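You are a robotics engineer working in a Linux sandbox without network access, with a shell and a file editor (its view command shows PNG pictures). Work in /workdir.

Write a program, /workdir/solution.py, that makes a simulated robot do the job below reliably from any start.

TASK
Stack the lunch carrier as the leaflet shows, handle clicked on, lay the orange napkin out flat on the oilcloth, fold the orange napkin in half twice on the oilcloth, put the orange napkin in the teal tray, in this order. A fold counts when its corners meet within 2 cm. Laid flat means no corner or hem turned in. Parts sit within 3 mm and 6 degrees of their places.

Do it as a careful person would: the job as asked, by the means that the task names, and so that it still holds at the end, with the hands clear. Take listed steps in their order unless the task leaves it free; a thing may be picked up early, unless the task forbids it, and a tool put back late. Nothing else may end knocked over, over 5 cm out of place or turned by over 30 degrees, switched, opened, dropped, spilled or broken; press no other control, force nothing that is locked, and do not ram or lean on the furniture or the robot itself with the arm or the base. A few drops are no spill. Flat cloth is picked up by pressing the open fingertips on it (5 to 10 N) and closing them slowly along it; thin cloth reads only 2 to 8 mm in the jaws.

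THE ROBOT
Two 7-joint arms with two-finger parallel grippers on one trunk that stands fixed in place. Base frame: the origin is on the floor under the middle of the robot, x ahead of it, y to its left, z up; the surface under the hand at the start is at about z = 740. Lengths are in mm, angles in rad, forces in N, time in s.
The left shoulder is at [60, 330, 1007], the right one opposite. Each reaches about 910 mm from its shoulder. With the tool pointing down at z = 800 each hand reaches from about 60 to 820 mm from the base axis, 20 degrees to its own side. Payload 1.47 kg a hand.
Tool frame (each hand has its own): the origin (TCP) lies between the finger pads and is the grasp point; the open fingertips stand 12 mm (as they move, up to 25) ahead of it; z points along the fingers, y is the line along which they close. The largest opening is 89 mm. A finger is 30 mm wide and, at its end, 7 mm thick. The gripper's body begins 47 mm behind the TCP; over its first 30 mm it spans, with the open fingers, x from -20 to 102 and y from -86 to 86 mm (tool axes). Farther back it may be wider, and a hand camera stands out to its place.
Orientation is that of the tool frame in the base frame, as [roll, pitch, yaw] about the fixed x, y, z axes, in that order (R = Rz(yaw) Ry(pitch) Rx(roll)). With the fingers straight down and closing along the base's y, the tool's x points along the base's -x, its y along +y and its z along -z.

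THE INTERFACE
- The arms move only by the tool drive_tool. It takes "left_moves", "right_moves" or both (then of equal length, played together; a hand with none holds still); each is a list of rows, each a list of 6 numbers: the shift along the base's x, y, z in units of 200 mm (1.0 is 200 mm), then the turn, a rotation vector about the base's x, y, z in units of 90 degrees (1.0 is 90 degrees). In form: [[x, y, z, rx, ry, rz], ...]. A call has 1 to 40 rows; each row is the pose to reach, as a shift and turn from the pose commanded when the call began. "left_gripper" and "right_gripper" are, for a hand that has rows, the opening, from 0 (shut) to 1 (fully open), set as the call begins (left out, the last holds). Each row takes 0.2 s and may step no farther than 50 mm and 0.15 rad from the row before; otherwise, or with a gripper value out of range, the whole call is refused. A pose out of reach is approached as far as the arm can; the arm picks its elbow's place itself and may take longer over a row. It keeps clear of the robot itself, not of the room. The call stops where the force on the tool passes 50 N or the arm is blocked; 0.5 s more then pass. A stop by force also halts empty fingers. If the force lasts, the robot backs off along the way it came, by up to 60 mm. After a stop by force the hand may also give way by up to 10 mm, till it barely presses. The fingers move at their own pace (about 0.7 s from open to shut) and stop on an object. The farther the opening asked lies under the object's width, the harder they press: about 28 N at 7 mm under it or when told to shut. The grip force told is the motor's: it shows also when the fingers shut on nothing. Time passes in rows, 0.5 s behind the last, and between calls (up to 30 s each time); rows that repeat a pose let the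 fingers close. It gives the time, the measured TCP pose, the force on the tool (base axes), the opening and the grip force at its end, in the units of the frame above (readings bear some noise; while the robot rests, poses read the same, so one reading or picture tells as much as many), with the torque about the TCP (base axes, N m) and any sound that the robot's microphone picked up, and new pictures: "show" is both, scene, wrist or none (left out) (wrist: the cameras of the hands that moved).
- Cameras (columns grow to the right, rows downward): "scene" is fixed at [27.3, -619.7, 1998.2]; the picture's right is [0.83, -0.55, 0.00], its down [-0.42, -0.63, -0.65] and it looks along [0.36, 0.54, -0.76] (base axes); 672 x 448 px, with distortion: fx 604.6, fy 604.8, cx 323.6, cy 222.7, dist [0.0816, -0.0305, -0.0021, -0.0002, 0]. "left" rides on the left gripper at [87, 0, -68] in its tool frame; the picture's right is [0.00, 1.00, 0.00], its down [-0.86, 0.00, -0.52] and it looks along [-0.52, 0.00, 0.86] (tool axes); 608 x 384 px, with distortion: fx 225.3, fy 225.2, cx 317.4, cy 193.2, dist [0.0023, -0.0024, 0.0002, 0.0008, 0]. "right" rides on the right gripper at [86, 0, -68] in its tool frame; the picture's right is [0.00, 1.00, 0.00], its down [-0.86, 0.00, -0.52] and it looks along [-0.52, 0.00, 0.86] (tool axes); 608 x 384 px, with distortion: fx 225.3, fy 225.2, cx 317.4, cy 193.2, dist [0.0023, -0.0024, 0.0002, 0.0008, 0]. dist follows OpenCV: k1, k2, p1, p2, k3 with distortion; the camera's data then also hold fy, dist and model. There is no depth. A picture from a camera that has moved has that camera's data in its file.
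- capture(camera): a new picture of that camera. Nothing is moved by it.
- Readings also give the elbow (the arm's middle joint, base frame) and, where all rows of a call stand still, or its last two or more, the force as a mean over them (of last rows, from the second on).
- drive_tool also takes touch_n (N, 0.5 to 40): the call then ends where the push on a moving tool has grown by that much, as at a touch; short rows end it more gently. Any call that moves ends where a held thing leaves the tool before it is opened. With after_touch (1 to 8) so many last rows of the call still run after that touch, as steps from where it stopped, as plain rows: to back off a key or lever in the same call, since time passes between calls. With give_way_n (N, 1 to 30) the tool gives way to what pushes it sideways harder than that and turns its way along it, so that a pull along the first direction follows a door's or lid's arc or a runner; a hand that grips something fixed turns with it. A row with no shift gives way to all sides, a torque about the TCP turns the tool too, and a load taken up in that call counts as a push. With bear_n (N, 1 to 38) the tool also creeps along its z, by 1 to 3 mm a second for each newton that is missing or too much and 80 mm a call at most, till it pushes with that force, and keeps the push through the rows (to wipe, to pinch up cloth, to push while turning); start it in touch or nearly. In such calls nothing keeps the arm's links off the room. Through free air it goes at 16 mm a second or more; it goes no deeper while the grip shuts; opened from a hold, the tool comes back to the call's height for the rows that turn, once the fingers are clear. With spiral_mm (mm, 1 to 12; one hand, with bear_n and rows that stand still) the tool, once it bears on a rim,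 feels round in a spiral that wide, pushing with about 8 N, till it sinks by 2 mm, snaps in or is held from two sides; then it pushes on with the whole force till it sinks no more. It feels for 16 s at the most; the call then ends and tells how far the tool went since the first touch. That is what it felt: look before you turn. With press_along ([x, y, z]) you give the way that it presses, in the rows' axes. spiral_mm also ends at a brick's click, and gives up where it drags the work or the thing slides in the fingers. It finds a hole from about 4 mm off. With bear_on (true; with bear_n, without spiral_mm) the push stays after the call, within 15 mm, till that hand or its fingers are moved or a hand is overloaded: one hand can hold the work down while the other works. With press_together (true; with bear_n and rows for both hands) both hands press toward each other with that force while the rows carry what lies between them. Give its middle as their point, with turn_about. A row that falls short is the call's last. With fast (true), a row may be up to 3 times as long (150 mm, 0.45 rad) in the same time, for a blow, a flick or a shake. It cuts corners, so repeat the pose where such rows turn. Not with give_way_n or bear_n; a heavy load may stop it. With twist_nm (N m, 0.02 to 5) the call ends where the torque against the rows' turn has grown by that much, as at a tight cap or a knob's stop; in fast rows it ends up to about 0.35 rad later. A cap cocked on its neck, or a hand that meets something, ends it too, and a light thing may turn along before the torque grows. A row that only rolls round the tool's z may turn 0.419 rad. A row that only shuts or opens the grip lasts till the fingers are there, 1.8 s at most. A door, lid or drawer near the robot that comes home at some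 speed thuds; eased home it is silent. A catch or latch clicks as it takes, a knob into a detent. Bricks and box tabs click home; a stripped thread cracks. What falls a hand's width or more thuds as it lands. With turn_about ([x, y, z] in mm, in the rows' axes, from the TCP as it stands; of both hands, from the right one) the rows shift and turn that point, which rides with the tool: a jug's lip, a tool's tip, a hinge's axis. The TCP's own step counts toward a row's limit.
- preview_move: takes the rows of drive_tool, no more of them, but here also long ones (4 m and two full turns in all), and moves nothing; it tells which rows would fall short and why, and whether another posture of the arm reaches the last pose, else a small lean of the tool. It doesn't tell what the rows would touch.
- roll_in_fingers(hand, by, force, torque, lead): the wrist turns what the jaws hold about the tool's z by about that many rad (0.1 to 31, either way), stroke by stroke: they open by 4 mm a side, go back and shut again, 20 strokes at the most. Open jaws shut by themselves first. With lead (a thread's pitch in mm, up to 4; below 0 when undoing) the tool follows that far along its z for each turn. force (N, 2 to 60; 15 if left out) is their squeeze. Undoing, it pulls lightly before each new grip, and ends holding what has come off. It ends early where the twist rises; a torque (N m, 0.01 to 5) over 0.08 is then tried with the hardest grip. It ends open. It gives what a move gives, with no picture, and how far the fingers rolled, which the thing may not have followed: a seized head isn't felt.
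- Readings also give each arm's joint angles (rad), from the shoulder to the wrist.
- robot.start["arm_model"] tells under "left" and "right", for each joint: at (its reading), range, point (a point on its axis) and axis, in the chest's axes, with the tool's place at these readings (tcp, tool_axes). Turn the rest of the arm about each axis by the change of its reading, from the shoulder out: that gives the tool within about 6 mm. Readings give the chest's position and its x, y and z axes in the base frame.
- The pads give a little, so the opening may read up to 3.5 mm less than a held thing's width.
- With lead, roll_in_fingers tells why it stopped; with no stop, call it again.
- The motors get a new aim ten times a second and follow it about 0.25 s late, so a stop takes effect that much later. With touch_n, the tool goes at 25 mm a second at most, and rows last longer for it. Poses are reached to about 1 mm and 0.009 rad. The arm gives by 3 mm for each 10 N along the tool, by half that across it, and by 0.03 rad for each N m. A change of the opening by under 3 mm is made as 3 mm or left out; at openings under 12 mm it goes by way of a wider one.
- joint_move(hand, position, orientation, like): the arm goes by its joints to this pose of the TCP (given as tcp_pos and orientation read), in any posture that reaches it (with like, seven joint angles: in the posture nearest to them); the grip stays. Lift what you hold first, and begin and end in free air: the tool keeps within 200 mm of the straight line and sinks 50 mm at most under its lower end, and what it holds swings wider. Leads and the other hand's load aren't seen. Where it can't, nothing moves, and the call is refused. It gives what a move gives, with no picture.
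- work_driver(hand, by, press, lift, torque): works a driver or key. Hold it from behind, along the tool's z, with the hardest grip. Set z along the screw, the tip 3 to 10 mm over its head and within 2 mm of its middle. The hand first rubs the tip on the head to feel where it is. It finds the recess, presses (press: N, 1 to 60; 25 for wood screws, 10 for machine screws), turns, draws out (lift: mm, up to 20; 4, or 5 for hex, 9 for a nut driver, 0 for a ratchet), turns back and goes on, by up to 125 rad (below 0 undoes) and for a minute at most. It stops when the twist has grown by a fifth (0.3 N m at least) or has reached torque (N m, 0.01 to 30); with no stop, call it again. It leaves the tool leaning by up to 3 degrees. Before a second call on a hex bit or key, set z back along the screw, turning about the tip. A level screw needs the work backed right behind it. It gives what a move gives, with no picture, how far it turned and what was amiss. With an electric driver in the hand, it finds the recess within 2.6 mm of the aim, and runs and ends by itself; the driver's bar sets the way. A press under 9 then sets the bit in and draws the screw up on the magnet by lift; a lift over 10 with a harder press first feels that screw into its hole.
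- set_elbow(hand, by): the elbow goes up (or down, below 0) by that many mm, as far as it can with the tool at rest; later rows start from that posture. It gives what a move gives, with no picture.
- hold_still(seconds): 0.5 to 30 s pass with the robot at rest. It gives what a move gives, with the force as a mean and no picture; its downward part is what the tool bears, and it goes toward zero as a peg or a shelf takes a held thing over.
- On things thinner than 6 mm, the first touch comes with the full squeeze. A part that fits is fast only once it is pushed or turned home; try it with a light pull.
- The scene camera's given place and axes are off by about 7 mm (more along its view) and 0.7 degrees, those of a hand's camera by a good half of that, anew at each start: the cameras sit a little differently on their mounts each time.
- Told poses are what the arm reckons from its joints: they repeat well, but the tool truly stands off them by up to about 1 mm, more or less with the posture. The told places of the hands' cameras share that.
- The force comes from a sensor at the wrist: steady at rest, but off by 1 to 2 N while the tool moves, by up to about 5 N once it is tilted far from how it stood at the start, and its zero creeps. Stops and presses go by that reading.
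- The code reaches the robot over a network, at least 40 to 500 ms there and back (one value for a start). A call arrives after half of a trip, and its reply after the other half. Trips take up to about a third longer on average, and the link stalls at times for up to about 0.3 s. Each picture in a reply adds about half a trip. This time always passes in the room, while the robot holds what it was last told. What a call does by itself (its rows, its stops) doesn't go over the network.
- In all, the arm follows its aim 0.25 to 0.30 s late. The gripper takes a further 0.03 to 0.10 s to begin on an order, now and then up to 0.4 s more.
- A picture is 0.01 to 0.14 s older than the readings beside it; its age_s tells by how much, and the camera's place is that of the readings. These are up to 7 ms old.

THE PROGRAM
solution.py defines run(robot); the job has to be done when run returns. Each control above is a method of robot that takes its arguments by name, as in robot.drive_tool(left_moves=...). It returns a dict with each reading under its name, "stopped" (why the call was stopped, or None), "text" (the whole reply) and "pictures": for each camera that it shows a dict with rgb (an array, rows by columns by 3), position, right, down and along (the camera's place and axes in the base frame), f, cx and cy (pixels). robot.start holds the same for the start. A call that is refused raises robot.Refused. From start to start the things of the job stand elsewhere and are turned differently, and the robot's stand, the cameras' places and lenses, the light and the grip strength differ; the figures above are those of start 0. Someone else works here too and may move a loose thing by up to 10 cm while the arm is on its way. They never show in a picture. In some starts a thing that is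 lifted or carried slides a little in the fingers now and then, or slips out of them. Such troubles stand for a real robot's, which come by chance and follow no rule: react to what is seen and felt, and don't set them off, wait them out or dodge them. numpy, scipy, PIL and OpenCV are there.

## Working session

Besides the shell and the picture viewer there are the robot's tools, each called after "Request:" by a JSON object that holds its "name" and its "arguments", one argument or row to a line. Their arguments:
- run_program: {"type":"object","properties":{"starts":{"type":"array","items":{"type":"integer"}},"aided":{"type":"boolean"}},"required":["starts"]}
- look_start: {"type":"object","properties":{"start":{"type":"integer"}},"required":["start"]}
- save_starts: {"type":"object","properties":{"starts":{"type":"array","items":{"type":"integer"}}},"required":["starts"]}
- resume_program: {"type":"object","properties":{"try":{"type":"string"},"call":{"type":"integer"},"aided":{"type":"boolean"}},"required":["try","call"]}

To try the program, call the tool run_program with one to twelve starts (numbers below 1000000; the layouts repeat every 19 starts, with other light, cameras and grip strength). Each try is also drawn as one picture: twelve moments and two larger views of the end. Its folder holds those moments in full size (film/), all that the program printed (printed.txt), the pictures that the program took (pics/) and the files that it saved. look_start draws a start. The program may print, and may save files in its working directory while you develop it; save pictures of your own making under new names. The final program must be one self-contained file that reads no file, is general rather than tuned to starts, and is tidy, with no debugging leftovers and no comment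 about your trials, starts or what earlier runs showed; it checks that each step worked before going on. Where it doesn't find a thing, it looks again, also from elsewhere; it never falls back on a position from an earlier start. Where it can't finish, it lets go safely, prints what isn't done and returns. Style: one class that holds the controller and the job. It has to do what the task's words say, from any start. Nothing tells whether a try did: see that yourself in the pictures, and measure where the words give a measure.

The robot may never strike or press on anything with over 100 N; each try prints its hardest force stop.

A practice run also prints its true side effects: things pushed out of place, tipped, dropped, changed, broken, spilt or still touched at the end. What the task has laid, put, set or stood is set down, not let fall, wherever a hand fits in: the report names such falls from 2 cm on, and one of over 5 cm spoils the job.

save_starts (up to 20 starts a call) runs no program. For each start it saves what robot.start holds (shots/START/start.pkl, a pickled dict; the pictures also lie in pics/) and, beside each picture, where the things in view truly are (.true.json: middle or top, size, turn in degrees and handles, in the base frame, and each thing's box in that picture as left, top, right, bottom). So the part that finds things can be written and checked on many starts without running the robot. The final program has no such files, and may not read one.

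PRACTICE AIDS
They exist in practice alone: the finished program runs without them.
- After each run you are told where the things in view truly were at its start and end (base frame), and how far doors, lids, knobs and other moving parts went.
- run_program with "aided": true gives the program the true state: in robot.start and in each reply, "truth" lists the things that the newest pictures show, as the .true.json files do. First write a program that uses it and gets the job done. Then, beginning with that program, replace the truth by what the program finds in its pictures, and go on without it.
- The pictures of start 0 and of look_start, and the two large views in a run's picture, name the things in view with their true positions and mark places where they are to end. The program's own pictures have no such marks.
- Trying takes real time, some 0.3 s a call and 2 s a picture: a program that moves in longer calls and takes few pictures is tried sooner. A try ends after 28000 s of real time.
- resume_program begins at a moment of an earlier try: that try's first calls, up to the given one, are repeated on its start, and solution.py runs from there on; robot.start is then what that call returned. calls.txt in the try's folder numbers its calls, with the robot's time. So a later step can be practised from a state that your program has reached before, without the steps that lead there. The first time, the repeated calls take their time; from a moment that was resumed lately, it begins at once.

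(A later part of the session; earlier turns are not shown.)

```bash
cd /workdir && cat src/50_carrier.py src/90_run.py
```

```text
    # ---------------------------------------------------------------- picking and placing

    def posts(self, without=None):
        """What stands on the table, as rows of x, y, radius and top of upright cylinders."""
        rows = []
        for name, pose in self.parts.items():
            if name == CARRIER:
                top = POT_HEIGHT + TIER * (self.tiers() - 1)
                own = [(0, 0, POT_RADIUS, top + 8 * (LID in self.stack)), (0, SOCKET_OFFSET, 10, SOCKET_HEIGHT)]
                own += [(x, 0, *size) for x in (ROD_OFFSET, -ROD_OFFSET) for size in ((3, ROD_HEIGHT), (15, top - 8))]
                own += [(x, 0, 12, HANDLE_FOOT + 30) for x in range(-68, 69, 17)] * (HANDLE in self.stack)
                own += [(0, SOCKET_OFFSET, 24, 160)] * (SPOON in self.stack)
            elif name in (RED, YELLOW):
                own = [(x, 0, 14, 46) for x in (ROD_OFFSET, -ROD_OFFSET)]
                own += [(0, 0, POT_RADIUS, POT_HEIGHT)] * (name != without)
            else:
                continue
            rows += [(*apply(pose, (x, y, 0))[:2], radius, TABLE + top) for x, y, radius, top in own]
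        return np.array(rows)

    @staticmethod
    def room(points, posts):
        """Least distance between points and the posts."""
        points = points[:, None]
        return np.maximum(norm(points[..., :2] - posts[:, :2]) - posts[:, 2], points[..., 2] - posts[:, 3]).min()

    def clearance(self, pose, gap, posts):
        """Least distance between the gripper at a pose and the posts."""
        return self.room(apply(pose, self.hand_model(gap)[1]), posts)

    def ease(self, hand, pose):
        """How comfortably an arm takes a pose; below zero it can't."""
        return min(self.spare_reach(hand, pose) / 2, (self.spare_twist(hand, pose) - 10) / 2)

    def clear_for(self, hand):
        """Park the other hand if it is over the work."""
        other = OTHER[hand]
        if self.pose(other)[0][1] * np.sign(SHOULDER[other][1]) < 450:
            self.park(other)

    def take(self, name, choose, gap, widths):
        """Pick a part up with the grasp that choose offers; returns the hand that holds it."""
        self.search(name)
        for _ in range(5):
            hand, planned = choose(None)
            self.clear_for(hand)
            above = self.within_reach(hand, shifted(planned, 110 * UP))
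            self.travel(hand, above, gap=gap)
            view = self.look(hand)
            if not (self.track(name, view, 0.75) or self.spot(name, view)):
                self.search(name, hand)
                continue
            for neighbour in set(self.parts) & {CARRIER, RED, YELLOW} - {name}:
                self.notice(neighbour, view)
            grasp = choose((hand, planned))[1]
            if norm(grasp[0] - planned[0]) < 12 and angle_between(grasp[1], planned[1]) < 10:
                break
        else:
            raise RuntimeError(f"the {name} doesn't stay put")
        self.go(hand, self.within_reach(hand, shifted(grasp, 70 * UP)), shifted(grasp, 30 * UP), step=25, rest=1)
        if self.move(hand, grasp, touch_n=6, rest=1) and self.error(hand, grasp) > 4:
            raise RuntimeError(f"the fingers met something over the {name}")
        self.set_gap(hand, 0, 2)
        if not widths[0] < self.gap(hand) < widths[1]:
            self.set_gap(hand, gap, 2)
            raise RuntimeError(f"the fingers didn't close on the {name}")
        found = self.parts.pop(name)
        self.held[hand] = SimpleNamespace(name=name, pose=chain(inverse(self.pose(hand)), found), origin=found, gap=gap)
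        self.go(hand, shifted(self.pose(hand), 15 * UP), step=8)
        return hand

    def best_grasp(self, name, candidates, gap, planned):
        """Of (grasp, pose at the carrier, merit), the one with most room and reach; a planned one is kept to."""
        posts, options = self.posts(name), []
        for grasp, over, merit in candidates:
            room = self.clearance(grasp, gap, posts) - 2
            for hand in planned[:1] if planned else OTHER:
                ease = max(self.ease(hand, pose) for pose in over)
                margin = min(room, self.ease(hand, grasp), ease, 10)
                bonus = merit + (hand == RIGHT) + min(ease, 40) / 20
                if planned:
                    bonus -= angle_between(grasp[1], planned[1][1]) / 2
                options.append((margin + bonus, margin, hand, grasp))
        _, margin, hand, grasp = max(options, key=lambda option: option[0])
        if margin < -1 and not planned:
            raise RuntimeError(f"no hand can get at the {name}")
        return hand, grasp

    def gauge(self, hand, views, freedom=IN_PINCH):
        """Measure how the hand's load sits in the fingers; it may have slid down and tipped in them."""
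        held, tool = self.held[hand], self.pose(hand)
        outline, best = SHAPES[held.name], (0, None)
        for slip in SLIPS:
            for spans in ((4, 3, 2), (8, 5, 3, 2), (20, 14, 9, 5, 3, 2)):
                pose = self.fit_shape(views, chain(nudged(tool, slip), held.pose), outline, freedom, spans)
                support = self.support(views, pose, outline, 1.5)
                if support > best[0] + 0.04:
                    best = support, pose
            if best[0] > 0.82:
                break
        if best[0] < 0.68:
            raise RuntimeError(f"the {held.name} isn't in the fingers as it should be")
        held.pose = chain(inverse(tool), best[1])

    def tool_for(self, hand, pose):
        """The tool pose that brings the hand's load to a pose."""
        return chain(pose, inverse(self.held[hand].pose))

    def let_go(self, hand):
        """Open the fingers and draw them back off the load."""
        self.set_gap(hand, self.held[hand].gap, 2)
        self.held[hand] = None
        pose = self.pose(hand)
        self.go(hand, *(self.within_reach(hand, shifted(pose, -back * pose[1][:, 2])) for back in (20, 40, 60)))

    def put_back(self, hand):
        """Set the hand's load down where it came from, if it is still in the fingers."""
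        held = self.held[hand]
        self.parts[held.name] = held.origin
        if self.gap(hand) > 0.5:
            self.clear_for(hand)
            self.travel(hand, self.tool_for(hand, shifted(held.origin, 60 * UP)), CARRY_HEIGHT)
            self.lower(hand, shifted(held.origin, 40 * UP), held.origin)
            self.let_go(hand)
        self.held[hand] = None

    # ---------------------------------------------------------------- stacking the carrier

    def seat(self, height, angle=0.0):
        """The pose of a part whose foot is at a height over the carrier's, turned by an angle against it."""
        return chain(self.parts[CARRIER], (height * UP, turn(UP, angle)))

    def line_up(self, hand, freedom):
        """Hold the load over the carrier and measure both; returns the angle at which it is to go on."""
        for _ in range(3):
            overs = {angle: self.tool_for(hand, self.seat(ROD_HEIGHT + 12, angle)) for angle in (0, 180)}
            angle = max(overs, key=lambda a: min(self.ease(hand, shifted(overs[a], -20 * UP)), 25)
                        - angle_between(overs[a][1], self.pose(hand)[1]) / 90)
            over = self.within_reach(hand, overs[angle])
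            self.travel(hand, over, CARRY_HEIGHT)
            view = self.look(hand)
            self.gauge(hand, [view], freedom)
            if self.track(CARRIER, view, 0.5):
                return angle
            self.travel(hand, self.within_reach(hand, shifted(over, 20 * UP - 60 * over[1][:, 0])), CARRY_HEIGHT)
            if self.track(CARRIER, self.look(hand), 0.5):
                self.travel(hand, over, CARRY_HEIGHT)
                return angle
            self.search(CARRIER, OTHER[hand])
            self.clear_for(hand)
        raise RuntimeError("the carrier doesn't stay put")

    def lower(self, hand, start, end):
        """Lower the load from one pose toward another till it touches; returns how far above that it is then."""
        ready = self.tool_for(hand, start)
        if self.pose(hand)[0][2] > ready[0][2] + 20:
            self.go(hand, shifted(ready, 15 * UP), step=20)
        self.go(hand, ready, step=8, rest=2)
        self.settle(hand, ready)
        self.move(hand, self.tool_for(hand, shifted(end, -6 * UP)), touch_n=4, step=8)
        return self.height_over(hand, end)

    def height_over(self, hand, pose):
        return chain(self.pose(hand), self.held[hand].pose)[0][2] - pose[0][2]

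    def feel_in(self, hand, end, radius):
        """Push the load, which has touched short of its end pose, on lightly; on a rim, let it feel its way."""
        for search in ({}, {"spiral_mm": radius}):
            if self.height_over(hand, end) > 3:
                self.drive(**{hand + "_moves": [[0.0] * 6] * 8}, bear_n=7, press_along=[0, 0, -1], **search)

    def put_on(self, hand, start, foot, freedom=IN_PINCH):
        """Lower the load onto the carrier from one height of its foot to another, and let go there."""
        for _ in range(2):
            angle = self.line_up(hand, freedom)
            end = self.seat(foot, angle)
            if self.lower(hand, self.seat(start, angle), end) < 15:
                self.feel_in(hand, end, 3)
            if abs(self.height_over(hand, end)) <= 3:
                return self.let_go(hand)
        raise RuntimeError(f"the {self.held[hand].name} doesn't go down onto the carrier")

    def pot_grasp(self, name, planned):
        """A pinch on the pot's wall, best at right angles to its ears."""
        candidates = []
        for angle in np.arange(0, 360, 7.5):
            for side in (90, -90):
                local = 52.5 * toward(angle) + (POT_HEIGHT + 5) * UP, facing(angle + side)
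                overs = [chain(self.seat(ROD_HEIGHT - 25, flip), local) for flip in (0, 180)]
                candidates.append((chain(self.parts[name], local), overs, 3 * abs(toward(angle)[1])))
        return self.best_grasp(name, candidates, POT_GAP, planned)

    def put_pot(self, name):
        hand = self.take(name, lambda planned: self.pot_grasp(name, planned), POT_GAP, (0.5, 10))
        self.put_on(hand, ROD_HEIGHT - 38, TIER * self.tiers())

    def lid_grasp(self, planned):
        grasps = [(self.parts[LID][0] + 38.5 * UP, facing(yaw)) for yaw in range(0, 360, 10)]
        overs = [chain(self.seat(ROD_HEIGHT + 48), (0 * UP, facing(yaw))) for yaw in (0, 180)]
        candidates = [(grasp, overs, -angle_between(grasp[1], facing(160)) / 60) for grasp in grasps]
        return self.best_grasp(LID, candidates, 44, planned)

    def put_lid(self):
        hand = self.take(LID, self.lid_grasp, 44, (14, 26))
        held = self.held[hand]
        held.pose = held.pose[0], held.pose[1] @ turn(UP, heading(held.pose[1][0]))
        self.put_on(hand, 3 * TIER + 16, 3 * TIER, (2, 2, 2, 3, 3, 0.01))

    def handle_grasp(self, planned):
        """A standing handle is taken across its middle; a lying one beside it, to clear the lid's knob later."""
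        pose, candidates = self.parts[HANDLE], []
        standing = pose[1][2, 2] > 0.7
        for offset in [0] if standing else (-34, 34):
            for flip in (0, 180):
                place = at_height(apply(pose, (offset, 0, 22)), TABLE + (34 if standing else 27))
                grasp = place, facing(heading(pose[1][:, 0]) + flip)
                overs = [chain(self.seat(ROD_HEIGHT, angle), chain(inverse(pose), grasp)) for angle in (0, 180)]
                candidates.append((grasp, overs, -2 * np.sign(offset * grasp[1][:, 0] @ pose[1][:, 0])))
        return self.best_grasp(HANDLE, candidates, 34, planned)

    def put_handle(self):
        hand = self.take(HANDLE, self.handle_grasp, 30, (10, 22))
        self.put_on(hand, ROD_HEIGHT + 6, HANDLE_FOOT + 2, (3, 1, 2, 0.5, 4, 0.5))

    def click_handle(self):
        """Press on the handle with the shut fingers till its catch is heard."""
        self.search(CARRIER)
        for offset in (0, 45, -45):
            options = [(hand, chain(self.seat(HANDLE_FOOT + 30 + self.tip_length(0), angle), (offset * X, DOWN)))
                       for hand in OTHER for angle in (0, 180)]
            hand, top = max(options, key=lambda option: min(self.ease(*option), 20) + (option[0] == RIGHT)
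                            - angle_between(option[1][1], self.pose(option[0])[1]) / 360)
            self.clear_for(hand)
            self.travel(hand, shifted(top, 15 * UP), gap=0)
            if not self.move(hand, shifted(top, -4 * UP), touch_n=5, step=5):
                raise RuntimeError("the handle isn't where it was seen")
            self.set_gap(hand, 0, 12, bear_n=36, press_along=[0, 0, -1])
            self.clicked = "snap" in self.sound or "click" in self.sound
            self.go(hand, shifted(top, 30 * UP), step=15)
            if self.clicked:
                return
        raise RuntimeError("the handle doesn't click")

    def spoon_grasp(self, planned):
        """A pinch on the grip with the camera toward the bowl, leaning a little toward the carrier's free side."""
        pose = self.parts[SPOON]
        along = pose[1][:, 2]
        lean = 6 * np.sign(np.cross(UP, self.parts[CARRIER][0] - pose[0]) @ along)
        rotation = turn(along, lean) @ facing(heading(along) + 180)
        return RIGHT, (apply(pose, 40 * UP) - 21.5 * rotation[:, 2], rotation)

    def hand_over_spoon(self):
        """The right hand stands the spoon upright in the air, and the left one takes it by the bowl."""
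        self.travel(RIGHT, shifted(SPOON_WATCH, (0, 90, 30)))
        self.gauge(RIGHT, [self.look(RIGHT)], (3, 3, 3, 4, 4, 0.01))
        spoon = chain(self.pose(RIGHT), self.held[RIGHT].pose)
        spoon = spoon[0], axes(spoon[1][:, 2], X)
        local = max(((145 * UP, facing(yaw)) for yaw in (180, 0)), key=lambda local: min(
            self.spare_twist(LEFT, chain(pose, local)) for pose in (spoon, self.spoon_seat(0))))
        grasp = chain(spoon, local)
        self.travel(LEFT, shifted(grasp, 50 * UP), grasp[0][2] + 50, gap=40)
        self.go(LEFT, grasp, touch_n=4, rest=1)
        self.set_gap(LEFT, 0, 2)
        if self.gap(LEFT) < 0.5:
            raise RuntimeError("the left hand missed the spoon")
        rest = apply(self.oilcloth, (-110, -150, 6)), turn(X, -65) @ turn(UP, 90)
        self.held[LEFT] = SimpleNamespace(name=SPOON, pose=inverse(local), origin=rest, gap=18)
        self.set_gap(RIGHT, 50, 2)
        self.held[RIGHT] = None
        self.go(RIGHT, SPOON_WATCH, rest=2)

    def gauge_spoon(self):
        """Let both cameras measure how the spoon hangs from the left hand."""
        upright = SPOON_WATCH[0] + (0, 112, -10), np.eye(3)
        self.travel(LEFT, self.tool_for(LEFT, upright), 1110)
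        if self.error(RIGHT, SPOON_WATCH) > 5:
            self.travel(RIGHT, SPOON_WATCH)
        self.gauge(LEFT, [self.look(LEFT), self.look(RIGHT)], (25, 25, 5, 12, 12, 0.01))
        self.park(RIGHT)

    def spoon_is_in(self):
        """Whether the left camera sees the green grip go into the socket's mouth."""
        points = apply(self.parts[CARRIER], [(0, SOCKET_OFFSET, SOCKET_HEIGHT + z) for z in (4, 10, -30, -37)])
        red, _, _ = self.tints(self.colours(self.look(LEFT), points)[0])
        return list(red < -0.3) == [True, True, False, False]

    def spoon_seat(self, rise):
        return chain(self.parts[CARRIER], (vec(0, SOCKET_OFFSET, SPOON_FOOT + rise), np.eye(3)))

    def put_spoon(self):
        self.take(SPOON, self.spoon_grasp, 20, (6, 14))
        self.hand_over_spoon()
        for _ in range(4):
            self.gauge_spoon()
            over = self.tool_for(LEFT, self.spoon_seat(SOCKET_HEIGHT + 15))
            along = self.parts[CARRIER][1][:, 0]
            beside = shifted(over, 130 * along * np.sign(along @ (SHOULDER[LEFT] - over[0])))
            self.travel(LEFT, shifted(beside, 160 * UP), over[0][2] + 160)
            if not self.track(CARRIER, self.look(LEFT), 0.45):
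                self.search(CARRIER)
                self.park(RIGHT)
                continue
            self.go(LEFT, beside, over, step=30, rest=2)
            self.track(CARRIER, self.look(LEFT), 0.45)
            if self.lower(LEFT, self.spoon_seat(SOCKET_HEIGHT + 3), self.spoon_seat(0)) > 10:
                self.feel_in(LEFT, self.spoon_seat(0), 5)
            if self.height_over(LEFT, self.spoon_seat(0)) < 15 and self.spoon_is_in():
                return self.let_go(LEFT)
            self.go(LEFT, (at_height(self.pose(LEFT)[0], over[0][2]), over[1]), beside, step=30)
        raise RuntimeError("the spoon doesn't go into its socket")

    def sits(self, name):
        """Look whether a part is in its place on the carrier, and note it if so."""
        self.stack.append(name)
        places = self.around(CARRIER) + SEARCH_VIEWS * (name not in self.parts)
        if self.attempt(lambda: self.glance(CARRIER, RIGHT, places)):
            self.parts.pop(name, None)
        else:
            self.stack.pop()
        return name in self.stack

    def stack_carrier(self):
        for name in (CARRIER, YELLOW):
            self.search(name)
        for name, put in ((RED, lambda: self.put_pot(RED)), (YELLOW, lambda: self.put_pot(YELLOW)),
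                          (LID, self.put_lid), (HANDLE, self.put_handle)):
            self.achieve(f"the {name} isn't on the carrier", put, lambda: self.sits(name))
        self.achieve("the handle isn't clicked on", self.click_handle, lambda: self.clicked)
        self.achieve("the spoon isn't in its socket", self.put_spoon,
                     lambda: SPOON not in self.parts and self.spoon_is_in())
        self.stack.append(SPOON)


    # ---------------------------------------------------------------- the job

    def attempt(self, step):
        """Run a step and return its result; after trouble, say so and return None."""
        try:
            return step()
        except (RuntimeError, self.robot.Refused) as trouble:
            print("Trouble:", trouble)
            return None

    def achieve(self, lack, step, done, tries=5):
        """Repeat a step till a check shows that it worked; lack says what isn't done otherwise."""
        for _ in range(tries):
            self.attempt(step)
            self.free_hands()
            if self.attempt(done):
                return
        raise RuntimeError(lack)

    def free_hands(self):
        for hand in 2 * list(OTHER):
            if self.held[hand]:
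                self.attempt(lambda: self.put_back(hand))

    def run(self):
        todo = ["stacking the carrier", "laying out, folding and putting away the napkin"]
        try:
            self.achieve("the oilcloth wasn't found", self.calibrate, lambda: self.oilcloth, 3)
            for part in (self.stack_carrier, self.do_napkin):
                part()
                todo.pop(0)
            print("Done: the carrier is stacked, and the napkin lies folded in the tray.")
        except (RuntimeError, self.robot.Refused) as lack:
            print(f"Not done: {' and '.join(todo)}, as {lack}.")
        self.free_hands()
        for hand in OTHER:
            self.attempt(lambda: self.park(hand))


def run(robot):
    LunchJob(robot).run()
```

```bash
cd /workdir && cat build.py dev.py x_full.py rp.py off.py lg; cat t21.py t22.py
```

```text
import glob,sys,pickle,base64
s=''.join(open(f).read() for f in sorted(glob.glob('src/*.py')))
open('job.py','w').write(s)
mem='MEM=None\n'
if len(sys.argv)>2:
    run,n=sys.argv[2],int(sys.argv[3]); sh=pickle.load(open(f'runs/{run}/shot_{n:03d}.pkl','rb'))
    mem='MEM=%r\n'%base64.b64encode(pickle.dumps((sh['memory'],sh['state'])))
    t=sh['state']['time_s']; print([l.strip() for l in open(f'runs/{run}/calls.txt') if 'capture' in l and 0<=float(l.split()[1])-t<3], sh['who'])
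if len(sys.argv)>1: s+='\n'+open('dev.py').read()+mem+open(sys.argv[1]).read()
open('solution.py','w').write(s)

# ======================================================== development hooks
import pickle, time, traceback
np.set_printoptions(precision=1, suppress=True, linewidth=170)
class Dev(LunchJob):
    count = 0
    def __init__(self, robot):
        super().__init__(robot); self.logf = open('log.txt', 'w'); self.T = {}; self.calls = 0; self.tag = ''
        self.note_truth(robot.start)
        if MEM:
            import base64
            m, st = pickle.loads(base64.b64decode(MEM)); vars(self).update(m); self.state = {**st, **robot.start}; self.count = 0
    def note_truth(self, r):
        self.T.update({t['name']: t for t in r.get('truth') or []})
    def log(self, *a):
        print(f"[{self.state['time_s']:.0f}]", *a, file=self.logf, flush=True)
    def memory(self):
        return {k: v for k, v in vars(self).items() if k not in ('robot', 'state', 'logf') and not callable(v)}
    def look(self, hand):
        r = self.robot.capture(camera=hand); self.note_truth(r); pic = r['pictures'][hand]
        who = '/'.join(f.name for f in traceback.extract_stack()[-4:-1])
        pickle.dump(dict(pic=pic, hand=hand, who=who, memory=self.memory(), truth=r.get('truth'), state={k: v for k, v in self.state.items() if k not in ('pictures', 'text', 'truth')}), open(f'shot_{self.count:03d}.pkl', 'wb'))
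        self.log(f'LOOK {self.count:03d}', hand, who); self.count += 1
        return self.make_view(hand, pic)
    def scene(self):
        r = self.robot.capture(camera='scene'); self.note_truth(r); return r
    def drive(self, **a):
        s = super().drive(**a); t = self.state
        who = '/'.join([f.name for f in traceback.extract_stack()[:-1] if f.name not in ('move', 'move_both', 'go', 'drive')][-2:])
        for h in (LEFT, RIGHT):
            if h + '_moves' in a:
                self.log(who, h[0], len(a[h + '_moves']), self.pose(h)[0], 'F', self.force(h), 'gap', self.gap(h), {k: v for k, v in a.items() if not k.endswith(('moves', 'gripper'))} or '', 'STOP ' + s.split('hand):')[-1][:60] if s else '', 'j', '[' + ' '.join('%.3f' % a for a in t[h + '_joint angles']) + ']', 'q', np.array(Rotation.from_matrix(self.pose(h)[1]).as_rotvec()).round(3).tolist())
        extra = [l for l in t['text'].splitlines() if not l.startswith(('time_s', 'left_', 'right_', 'chest', 'left joints allow', 'right joints allow', 'stopped in row'))]
        if extra: self.log('   text:', ' | '.join(extra)[:400])
        return s
    def can_follow(self, goals, other_way=False):
        ok = super().can_follow(goals, other_way)
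        if not ok or len(goals) > 1: self.log('   preview', ok, self.kind, self.preview[:330].replace('\n', ' | '))
        return ok
    def rearrange(self, hand, pose):
        a = np.array(self.state[hand + '_joint angles']); super().rearrange(hand, pose); self.log('   rearrange', hand, a, np.array(self.state[hand + '_joint angles']))
    def gauge(self, hand, views, freedom=IN_PINCH):
        h = self.held[hand]; old = h.pose
        try: super().gauge(hand, views, freedom)
        finally:
            d = chain(inverse(old), h.pose); self.log('   gauge', h.name, d[0], np.degrees(Rotation.from_matrix(d[1]).as_rotvec()), 'support %.2f' % self.support(views, chain(self.pose(hand), h.pose), SHAPES[h.name], 2))
    def spot(self, name, view):
        ok = super().spot(name, view); p = self.parts.get(name)
        self.log('   spot', name, ok, *((p[0], '%.1f' % heading(p[1][:, 0]), p[1][:, 2]) if ok else ()))
        return ok
    def tell(self, *names):
        for n in names:
            t = self.T.get(n); print(n, t and (t.get('centre'), t.get('yaw'), t.get('tilt'), t.get('foot_top_z')))
    def track(self, name, view, *a):
        ok = super().track(name, view, *a); p = self.parts[name]; v = self.past_load(view); o = self.shape_of(name)
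        self.log('   track', name, ok, p[0], '%.1f' % heading(p[1][:, 0]), 'support %.2f seen %d/%d' % (self.support([v], p, o), self.trace(v, p, o)[3].sum(), len(o.edges)))
        return ok
    def guard(self, *steps):
        try:
            for step in steps: step()
        except RuntimeError as e:
            print('FAIL', e); self.log('FAIL', e)
    def nap(self, tag='', hand=None, say=True):
        if hand: self.look(hand)
        else: self.scene()
        t = self.T['orange napkin']; c = np.array(t['own_corners'])
        line = f"{tag} {c.astype(int).tolist()} open {t['lies_open']} top {t['top_z']:.0f} gaps {self.gap(LEFT)} {self.gap(RIGHT)}".replace(', ', ',')
        self.log('NAP', line)
        if say: print(line)
        return c
    def cheat(self):
        self.scene(); self.oilcloth = vec(*self.T['oilcloth']['top']), np.eye(3)
    def props(self):
        """obstacles from the truth, as if the carrier were finished"""
        self.scene()
        for n, t in ((CARRIER, 'lunch carrier'), (RED, 'red lunch pot'), (YELLOW, 'yellow lunch pot')):
            self.parts[n] = at_height(self.T[t]['centre'], TABLE), turn(UP, self.T[t]['yaw'] + 180)
        self.stack = [CARRIER, RED, YELLOW, LID, HANDLE, SPOON]
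    note = ''; kind = ''
    def rub(self, slides, start, stop, force):
        super().rub(slides, start, stop, force)
        if stop == 0: self.note += ''.join(f" {h[0]}{self.gap(h)}/{np.degrees(np.arcsin(norm(self.tilt(self.pose(h))))):.0f}" for h in slides)
    def record(self, tag):
        self.scene(); t = self.T['orange napkin']; c = np.array(t['own_corners'])
        self.log('REC', tag, '|', self.kind, '|', self.note, '| open', t['lies_open'], 'top %.0f' % t['top_z'], 'sides', norm(c - np.roll(c, -1, 0)).astype(int).tolist(), '| shot', self.count)
    def attempt(self, step):
        try: return step()
        except (RuntimeError, self.robot.Refused) as e:
            self.note += ' !' + str(e)[:60]; self.log('TROUBLE', e)
            if self.loud: print('Trouble', e)
    loud = True
    def gaps_between(self, tag):
        self.scene(); t = self.T['orange napkin']; c = np.array(t['own_corners'])
        d = sorted(int(norm(a - b)) for a, b in combinations(c, 2))
        line = f"{tag} {self.note} d {d} top {t['top_z']:.0f} open {t['lies_open']} {(c - self.oilcloth[0]).astype(int).tolist()}".replace(', ', ',')
        self.log('FOLD', line); self.note = ''; return line
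def run(robot):
    j=Dev(robot); j.loud=False; out=[]; n=[0]
    def wrap_step(name,k):
        f=getattr(j,name)
        def g(c):
            if j.state['time_s']>LIMIT: raise KeyboardInterrupt
            j.note=''; j.kind=name
            try: j.attempt(lambda:f(c))
            finally:
                if k is None: n[0]+=1; j.record(f'{n[0]}')
                else:
                    bad='!'*('!' in j.note); j.gaps_between(name); p=np.array(j.T['orange napkin']['own_corners']); d=sorted(norm(a-b) for a,b in combinations(p,2))[k]
                    out.append(f"{f'@{n[0]} '*(k==1)}{name[-3:]}:{d:.0f}{bad}"); n[0]=0
        setattr(j,name,g)
    if robot.start.get('truth'):
        for name,k in (('spread',None),('fold_first',1),('fold_second',5),('put_in_tray',5)): wrap_step(name,k)
    pr=j.progress
    def progress(c):
        r=pr(c); s=j.sheet(c); q=j.corners(c)
        j.log('SEEN',r,'share %.2f'%c.share,'flaw',s and round(s.flaw,1),norm(q-np.roll(q,1,0)),'shot',j.count-1); return r
    j.progress=progress
    sc=j.stack_carrier
    def stack(): sc(); out.append(f"carrier@{j.state['time_s']:.0f}{j.note}")
    j.stack_carrier=stack
    try: j.run()
    except KeyboardInterrupt: out.append(f'TIME @{n[0]}')
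    except Exception as e: j.log('CRASH',traceback.format_exc()); out.append('crash '+repr(e)[:80])
    print(*out)
LIMIT=1400
def rep(f,a,b):
    f=f if '/' in f or f.endswith('.py') else __import__('glob').glob(f'src/{f}*')[0]
    s=open(f).read(); assert s.count(a)==1,(f,a,s.count(a)); open(f,'w').write(s.replace(a,b))
def sub(f,a,b,new):
    f=f if '/' in f or f.endswith('.py') else __import__('glob').glob(f'src/{f}*')[0]
    s=open(f).read(); i=s.index(a); k=s.index(b,i) if b else len(s); open(f,'w').write(s[:i]+new+s[k:])
from tl import *
import subprocess,types,glob as G
open('job.py','w').write(''.join(open(f).read() for f in sorted(G.glob('src/*.py'))))
from job import *
np.set_printoptions(precision=2,suppress=True,linewidth=170)
def J(): return LunchJob(types.SimpleNamespace(start={}))
def VW(j,s,h):
    j.state.update(s['state']); return j.make_view(h,s['pic'])
def img(v): return np.ascontiguousarray(v.image[:,:,::-1]).clip(0,255).astype(np.uint8)
def calib(run):
    j=J(); si=[]
    for n in 'calL0 calL1 calL2 calR0 calR1 calR2 survey car red yel'.split():
        v=VW(j,S(run,n),LEFT if 'L' in n else RIGHT); r=j.camera_from_dots(v)
        if r: si.append((v,*r))
    j.solve_mounts(si); j.si=si; return j
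import os
def cal(run):
    f=f'tmp/cal_{run}.pkl'
    if not os.path.exists(f):
        j=calib(run); pickle.dump((j.mount,j.oilcloth),open(f,'wb'))
    j=J(); j.mount,j.oilcloth=pickle.load(open(f,'rb')); return j
def over(j,v,pose,sh,half=90,k=3,centre=None,span=1.5):
    _,px,n,seen=j.trace(v,pose,sh); h=j.edge_hits(v,pose,sh,span)
    u=j.project(v,apply(pose,sh.edges[:,:3].mean(0)) if centre is None else centre); u=np.clip(u,0,[608,384]); x0,y0=int(u[0])-half,int(u[1])-half
    im=cv2.copyMakeBorder(img(v),300,300,300,300,0)[y0+300:y0+300+2*half,x0+300:x0+300+2*half]
    im=cv2.resize(im,None,fx=k,fy=k,interpolation=cv2.INTER_CUBIC)
    for p,s,w in zip((px-[x0,y0]+.5)*k-.5,seen,h.weight):
        if s: cv2.circle(im,(int(round(p[0])),int(round(p[1]))),1,(0,255,0) if w>.5 else (255,0,255),-1)
    return im
RUNS=[f'007_start{k}' for k in (4,8,12,13,15,16,25,28)]
def TR(run): return pickle.load(open(f'runs/{run}/truth.pkl','rb'))
def L(run,n):
    s=pickle.load(open(glob.glob(f'runs/{run}{"" if "_" in run else "*"}/shot_{n:03d}.pkl')[0],'rb')); j=J(); vars(j).update(s['memory']); j.state.update(s['state']); j.shot=s; j.edge=j.edge or (j.oilcloth[0][0]-240 if j.oilcloth else 300)
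    return j,j.make_view(s['hand'],s['pic'])
def film(run,ns,cols=3,scale=1,**k):
    ims=[]
    for n in ns:
        j,v=L(run,n); im=bgr(j.shot['pic']); cv2.putText(im,f"{n} {v.hand[0]} {j.shot['who'][-40:]}",(5,378),0,0.5,(0,0,255),1); ims.append(im)
    mont(ims,cols,scale=scale,**k)
def top(j,v,x=(280,800),y=(-60,660),outline=True,truth=True,z=TABLE+2):
    spots,col,seen=j.top_view(v,z)
    a=np.ascontiguousarray(col[...,::-1].clip(0,255).astype(np.uint8))
    c=j.cloth_in(v) if outline else None
    if c:
        for p in c.outline[::2]: a[int((p[0]-280)/2),int((p[1]+460)/2)]=(255,0,0)
    a=np.ascontiguousarray(a[(x[0]-280)//2:(x[1]-280)//2,(y[0]+460)//2:(y[1]+460)//2][::-1,::-1])
    t={t['name']:t for t in j.shot.get('truth') or []}.get('orange napkin')
    if truth and t:
        for k,p in enumerate(t['own_corners']):
            u=(int((y[1]-p[1])/2),int((x[1]-p[0])/2)); cv2.circle(a,u,3,(0,255,0),1); cv2.putText(a,str(k),(u[0]+3,u[1]-3),0,0.4,(0,80,0),1)
    return a
def shots(run,key=''):
    out=[]
    for f in sorted(glob.glob(f'runs/{run}/shot_*.pkl')):
        if key in pickle.load(open(f,'rb'))['who']: out.append(int(f[-7:-4]))
    return out
def tops(runs,key,cols=None,scale=1,skip=0,**k):
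    rows=[[top(*L(r,n),**k) for n in shots(r,key)[skip:]] for r in runs]
    w=cols or max(map(len,rows)); ims=[]
    for row in rows: ims+=row+[np.zeros((1,1,3),np.uint8)]*(-len(row)%w)
    mont(ims,w,scale=scale)
def crops(run,ns,cols=4,box=(170,130,440,330),scale=1.6):
    ims=[]
    for n in ns:
        j,v=L(run,n); im=np.ascontiguousarray(bgr(j.shot['pic'])[box[1]:box[3],box[0]:box[2]]); cv2.putText(im,f"{n}{v.hand[0]}",(3,12),0,0.4,(255,0,0),1); ims.append(im)
    mont(ims,cols,scale=scale)
def scenes(run,ns=None,cols=3,box=(130,60,400,330),scale=2):
    fs=sorted(glob.glob(f'runs/{run}/pics/*scene.png')); fs=fs if ns is None else [fs[n] for n in ns]
    mont([cv2.imread(f)[box[1]:box[3],box[0]:box[2]] for f in fs],cols,scale=scale)
def parse(j,v,x=(280,780),y=(20,560),k=1.5,z=TABLE+2,label=''):
    sp=grid(np.arange(x[1],x[0],-2/k),np.arange(y[1],y[0],-2/k),z); col,_=j.colours(v,sp); a=np.ascontiguousarray(col[...,::-1].clip(0,255).astype(np.uint8))
    P=lambda p:(int(round((y[1]-p[1])*k/2)),int(round((x[1]-p[0])*k/2)))
    c=j.cloth_in(v,z)
    if c:
        for p in c.outline[::2]: cv2.circle(a,P(p),0,(255,0,0))
        for n,f in enumerate(j.facets(c)):
            for (i,m),s in f.items():
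                cv2.circle(a,P(s[0]),2,(0,0,0),-1)
                for key in ((i+1,m),(i,m+1)):
                    if key in f: cv2.line(a,P(s[0]),P(f[key][0]),[(0,0,0),(160,0,0),(0,120,0),(160,0,160)][n%4])
        for h in j.hems(c):
            cv2.polylines(a,[np.array([P(p) for p in h.points])],False,(255,0,255) if h.true>0.7 else (0,0,255),2 if h.true>0.4 else 1)
            for e,ok in zip((0,-1),h.corners):
                if ok>0.5: cv2.circle(a,P(h.points[e]),5,(255,0,255),1)
    t={t['name']:t for t in j.shot.get('truth') or []}.get('orange napkin')
    for n,p in enumerate(t['own_corners'] if t else []): cv2.circle(a,P(p),2,(0,255,0) if p[2]<743 else (255,255,0),-1)
    cv2.putText(a,label+('' if c and c.whole else ' cut'),(3,12),0,0.45,(255,255,255),1)
    return a
def seq(runs,key='see_napkin',cols=9,k=0.8,skip=0,upto=99,x=(280,760),y=(-210,330)):
    ims=[]
    for r in runs:
        ns=shots(r,key); ns=[n for n in ns if n+1 not in ns or L(r,n+1)[0].state['time_s']-L(r,n)[0].state['time_s']>15][skip:upto]; row=[]
        for n in ns:
            j,v=L(r,n); oy=j.oilcloth[0][1]; ox=j.oilcloth[0][0]-540; a=parse(j,v,x=(x[0]+ox,x[1]+ox),y=(oy+y[0],oy+y[1]),k=k,label=f'{r[9:]}:{n} {getattr(j,"kind","")[:5]}'); row.append(a)
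        ims+=row+[np.zeros((1,1,3),np.uint8)]*(-len(row)%cols)
    mont(ims,cols)
def zoom(items,cols=4,k=2.6,x=(-215,185),y=(-160,220),over=False):
    ims=[]
    for r,n in items:
        j,v=L(r,n); O=j.oilcloth[0]; xx=(O[0]+x[0],O[0]+x[1]); yy=(O[1]+y[0],O[1]+y[1])
        if over: ims.append(parse(j,v,x=xx,y=yy,k=k,label=f'{r}:{n}')); continue
        v.image=j.shot['pic']['rgb'].astype(np.float32)
        sp=grid(np.arange(xx[1],xx[0],-2/k),np.arange(yy[1],yy[0],-2/k),TABLE+2); col,_=j.colours(v,sp); a=np.ascontiguousarray((1.25*col[...,::-1]).clip(0,255).astype(np.uint8))
        t={t['name']:t for t in j.shot.get('truth') or []}.get('orange napkin')
        for p in t['own_corners'] if t else []: cv2.circle(a,(int((yy[1]-p[1])*k/2),int((xx[1]-p[0])*k/2)),2,(0,255,0) if p[2]<742 else (255,255,0),-1)
        cv2.putText(a,f'{r}:{n} {getattr(j,"kind","")} {getattr(j,"note","")}',(3,12),0,0.45,(255,255,255),1); ims.append(a)
    mont(ims,cols)
def recs(run):
    out=[]
    for l in open(f'runs/{run}/log.txt'):
        if ' REC ' in l:
            p=[x.strip() for x in l.split(' REC ')[1].split('|')]; out.append(dict(run=run,tag=p[0],kind=p[1],note=p[2],open=float(p[3].split()[1]),shot=int(p[4].split()[1])))
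    return out
def after(r):
    """the last picture of the look that follows a record"""
    n=r['shot']; t=L(r['run'],n)[0].state['time_s']
    while os.path.exists(f"runs/{r['run']}/shot_{n+1:03d}.pkl") and L(r['run'],n+1)[0].state['time_s']-t<9: n+=1
    return n
def tiles(rs,cols=6,k=1.6,x=(-235,175),y=(-165,225),name='tmp/a.png'):
    ims=[]
    for r in rs:
        if r is None: ims.append(np.zeros((1,1,3),np.uint8)); continue
        j,v=L(r['run'],after(r)); O=j.oilcloth[0]; xx=(O[0]+x[0],O[0]+x[1]); yy=(O[1]+y[0],O[1]+y[1])
        v.image=j.shot['pic']['rgb'].astype(np.float32)
        sp=grid(np.arange(xx[1],xx[0],-2/k),np.arange(yy[1],yy[0],-2/k),TABLE+2); col,_=j.colours(v,sp); col*=150/np.percentile(col[...,0],80); a=np.ascontiguousarray((1.15*col[...,::-1]).clip(0,255).astype(np.uint8))
        t={t['name']:t for t in j.shot.get('truth') or []}.get('orange napkin')
        for p in t['own_corners'] if t else []: cv2.circle(a,(int((yy[1]-p[1])*k/2),int((xx[1]-p[0])*k/2)),2,(0,255,0) if p[2]<742 else (255,255,0),-1)
        cv2.putText(a,f"{r['run'][9:]}:{r['tag']} {r['open']} {r['kind'][-12:]} {r['note'][:18]}",(2,11),0,0.38,(255,255,255),1); ims.append(a)
    mont(ims,cols)
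def allrecs(n): return [r for d in sorted(glob.glob(f'runs/{n}_*')) for r in recs(d[5:])]
def close(items,k=2.6,half=150,cols=6):
    ims=[]
    for r,n in items:
        j,v=L(r,n); t={t['name']:t for t in j.shot.get('truth') or []}.get('orange napkin'); m=np.array(t['centre']) if t else j.napkin
        v.image=j.shot['pic']['rgb'].astype(np.float32); xx=(m[0]-half,m[0]+half); yy=(m[1]-half,m[1]+half)
        sp=grid(np.arange(xx[1],xx[0],-2/k),np.arange(yy[1],yy[0],-2/k),TABLE+5); col,_=j.colours(v,sp); a=np.ascontiguousarray((1.2*col[...,::-1]).clip(0,255).astype(np.uint8))
        for p in t['own_corners'] if t else []: cv2.circle(a,(int((yy[1]-p[1])*k/2),int((xx[1]-p[0])*k/2)),2,(0,255,0) if p[2]<743 else (255,255,0),-1)
        cv2.putText(a,f'{r}:{n}',(3,12),0,0.45,(255,255,255),1); ims.append(a)
    mont(ims,min(cols,len(ims)))
def story(r,wrist=(),scene=slice(None),cols=4,box=(150,100,330,235),k=2.4):
    ims=[]
    for f in sorted(glob.glob(f'runs/{r}/pics/*scene.png'))[scene]: ims.append(cv2.resize(cv2.imread(f)[box[1]:box[3],box[0]:box[2]],None,fx=k,fy=k,interpolation=cv2.INTER_CUBIC))
    for n in wrist:
        j,v=L(r,n); ims.append(cv2.resize(bgr(j.shot['pic'])[90:360,130:490],None,fx=1.2,fy=1.2,interpolation=cv2.INTER_CUBIC))
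    mont(ims,cols)
#!/bin/bash
# lg run from to
grep -v "text: \(left\|right\) joints allow a turn about the tool's z of: \[[-0-9., ]*\]\( | right joints.*\]\)\?$" runs/$1/log.txt | awk -v a=${2:-0} -v b=${3:-99999} '{t=substr($1,2)+0} t>=a&&t<=b' | sed -e 's/  */ /g' -e 's/\[ /[/g' $( [ -z "$J" ] && echo '-e s/.j.\[.*$//' ) | cut -c1-${W:-200}
from off import *
import time
rng=np.random.default_rng(1)
for run in ['048_start45','048_start38','048_start40','048_start49','009_start12']:
  for n in shots(run,'line_up'):
    try: j,v=L(run,n)
    except Exception as e: print(run,n,e); continue
    h=j.held[v.hand]
    if not h: continue
    fr={LID:(2,2,2,3,3,.01),HANDLE:(3,1,2,.5,4,.5)}.get(h.name,IN_PINCH)
    p0=h.pose; t=time.time()
    try: j.gauge(v.hand,[v],fr)
    except RuntimeError as e: print(run,n,e); continue
    good=h.pose; p=chain(j.pose(v.hand),good); d=chain(good,inverse(p0))
    line=f"{run} {n} {h.name} tool-slip {d[0]} {np.degrees(Rotation.from_matrix(d[1]).as_rotvec())} sup {j.support([v],p,SHAPES[h.name],1.5):.2f} {time.time()-t:.1f}s |"
    for k in range(4):
        s=np.r_[rng.uniform(-5,5),0,rng.uniform(0,14),rng.normal(0,.02),rng.uniform(-.12,.12),rng.normal(0,.02)]
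        h.pose=chain(inverse(nudged((0*UP,np.eye(3)),s)),good)
        try: j.gauge(v.hand,[v],fr); line+=' %.1f/%.1f'%(norm(h.pose[0]-good[0]),angle_between(h.pose[1],good[1]))
        except RuntimeError: line+=' X'
    print(line)
from off import *
ims=[]
for run in ('067_start50','067_start51','067_start55','048_start42'):
  for n in shots(run,'line_up'):
    j,v=L(run,n); h=j.held[v.hand]
    if h.name!=HANDLE: continue
    t={t['name']:t for t in j.shot.get('truth') or []}.get('carrier handle'); print(run,n,t and {k:t[k] for k in t if k not in('box','name')})
    p0=chain(j.pose(v.hand),h.pose); print('  model mid',apply(p0,22*UP),p0[1][:,0],p0[1][:,2],'tool',j.pose(v.hand)[0],j.pose(v.hand)[1][:,2])
    im=over(j,v,p0,BAR,half=200,k=1.5,centre=j.pose(v.hand)[0]); ims.append(im); break
mont(ims,2)
```

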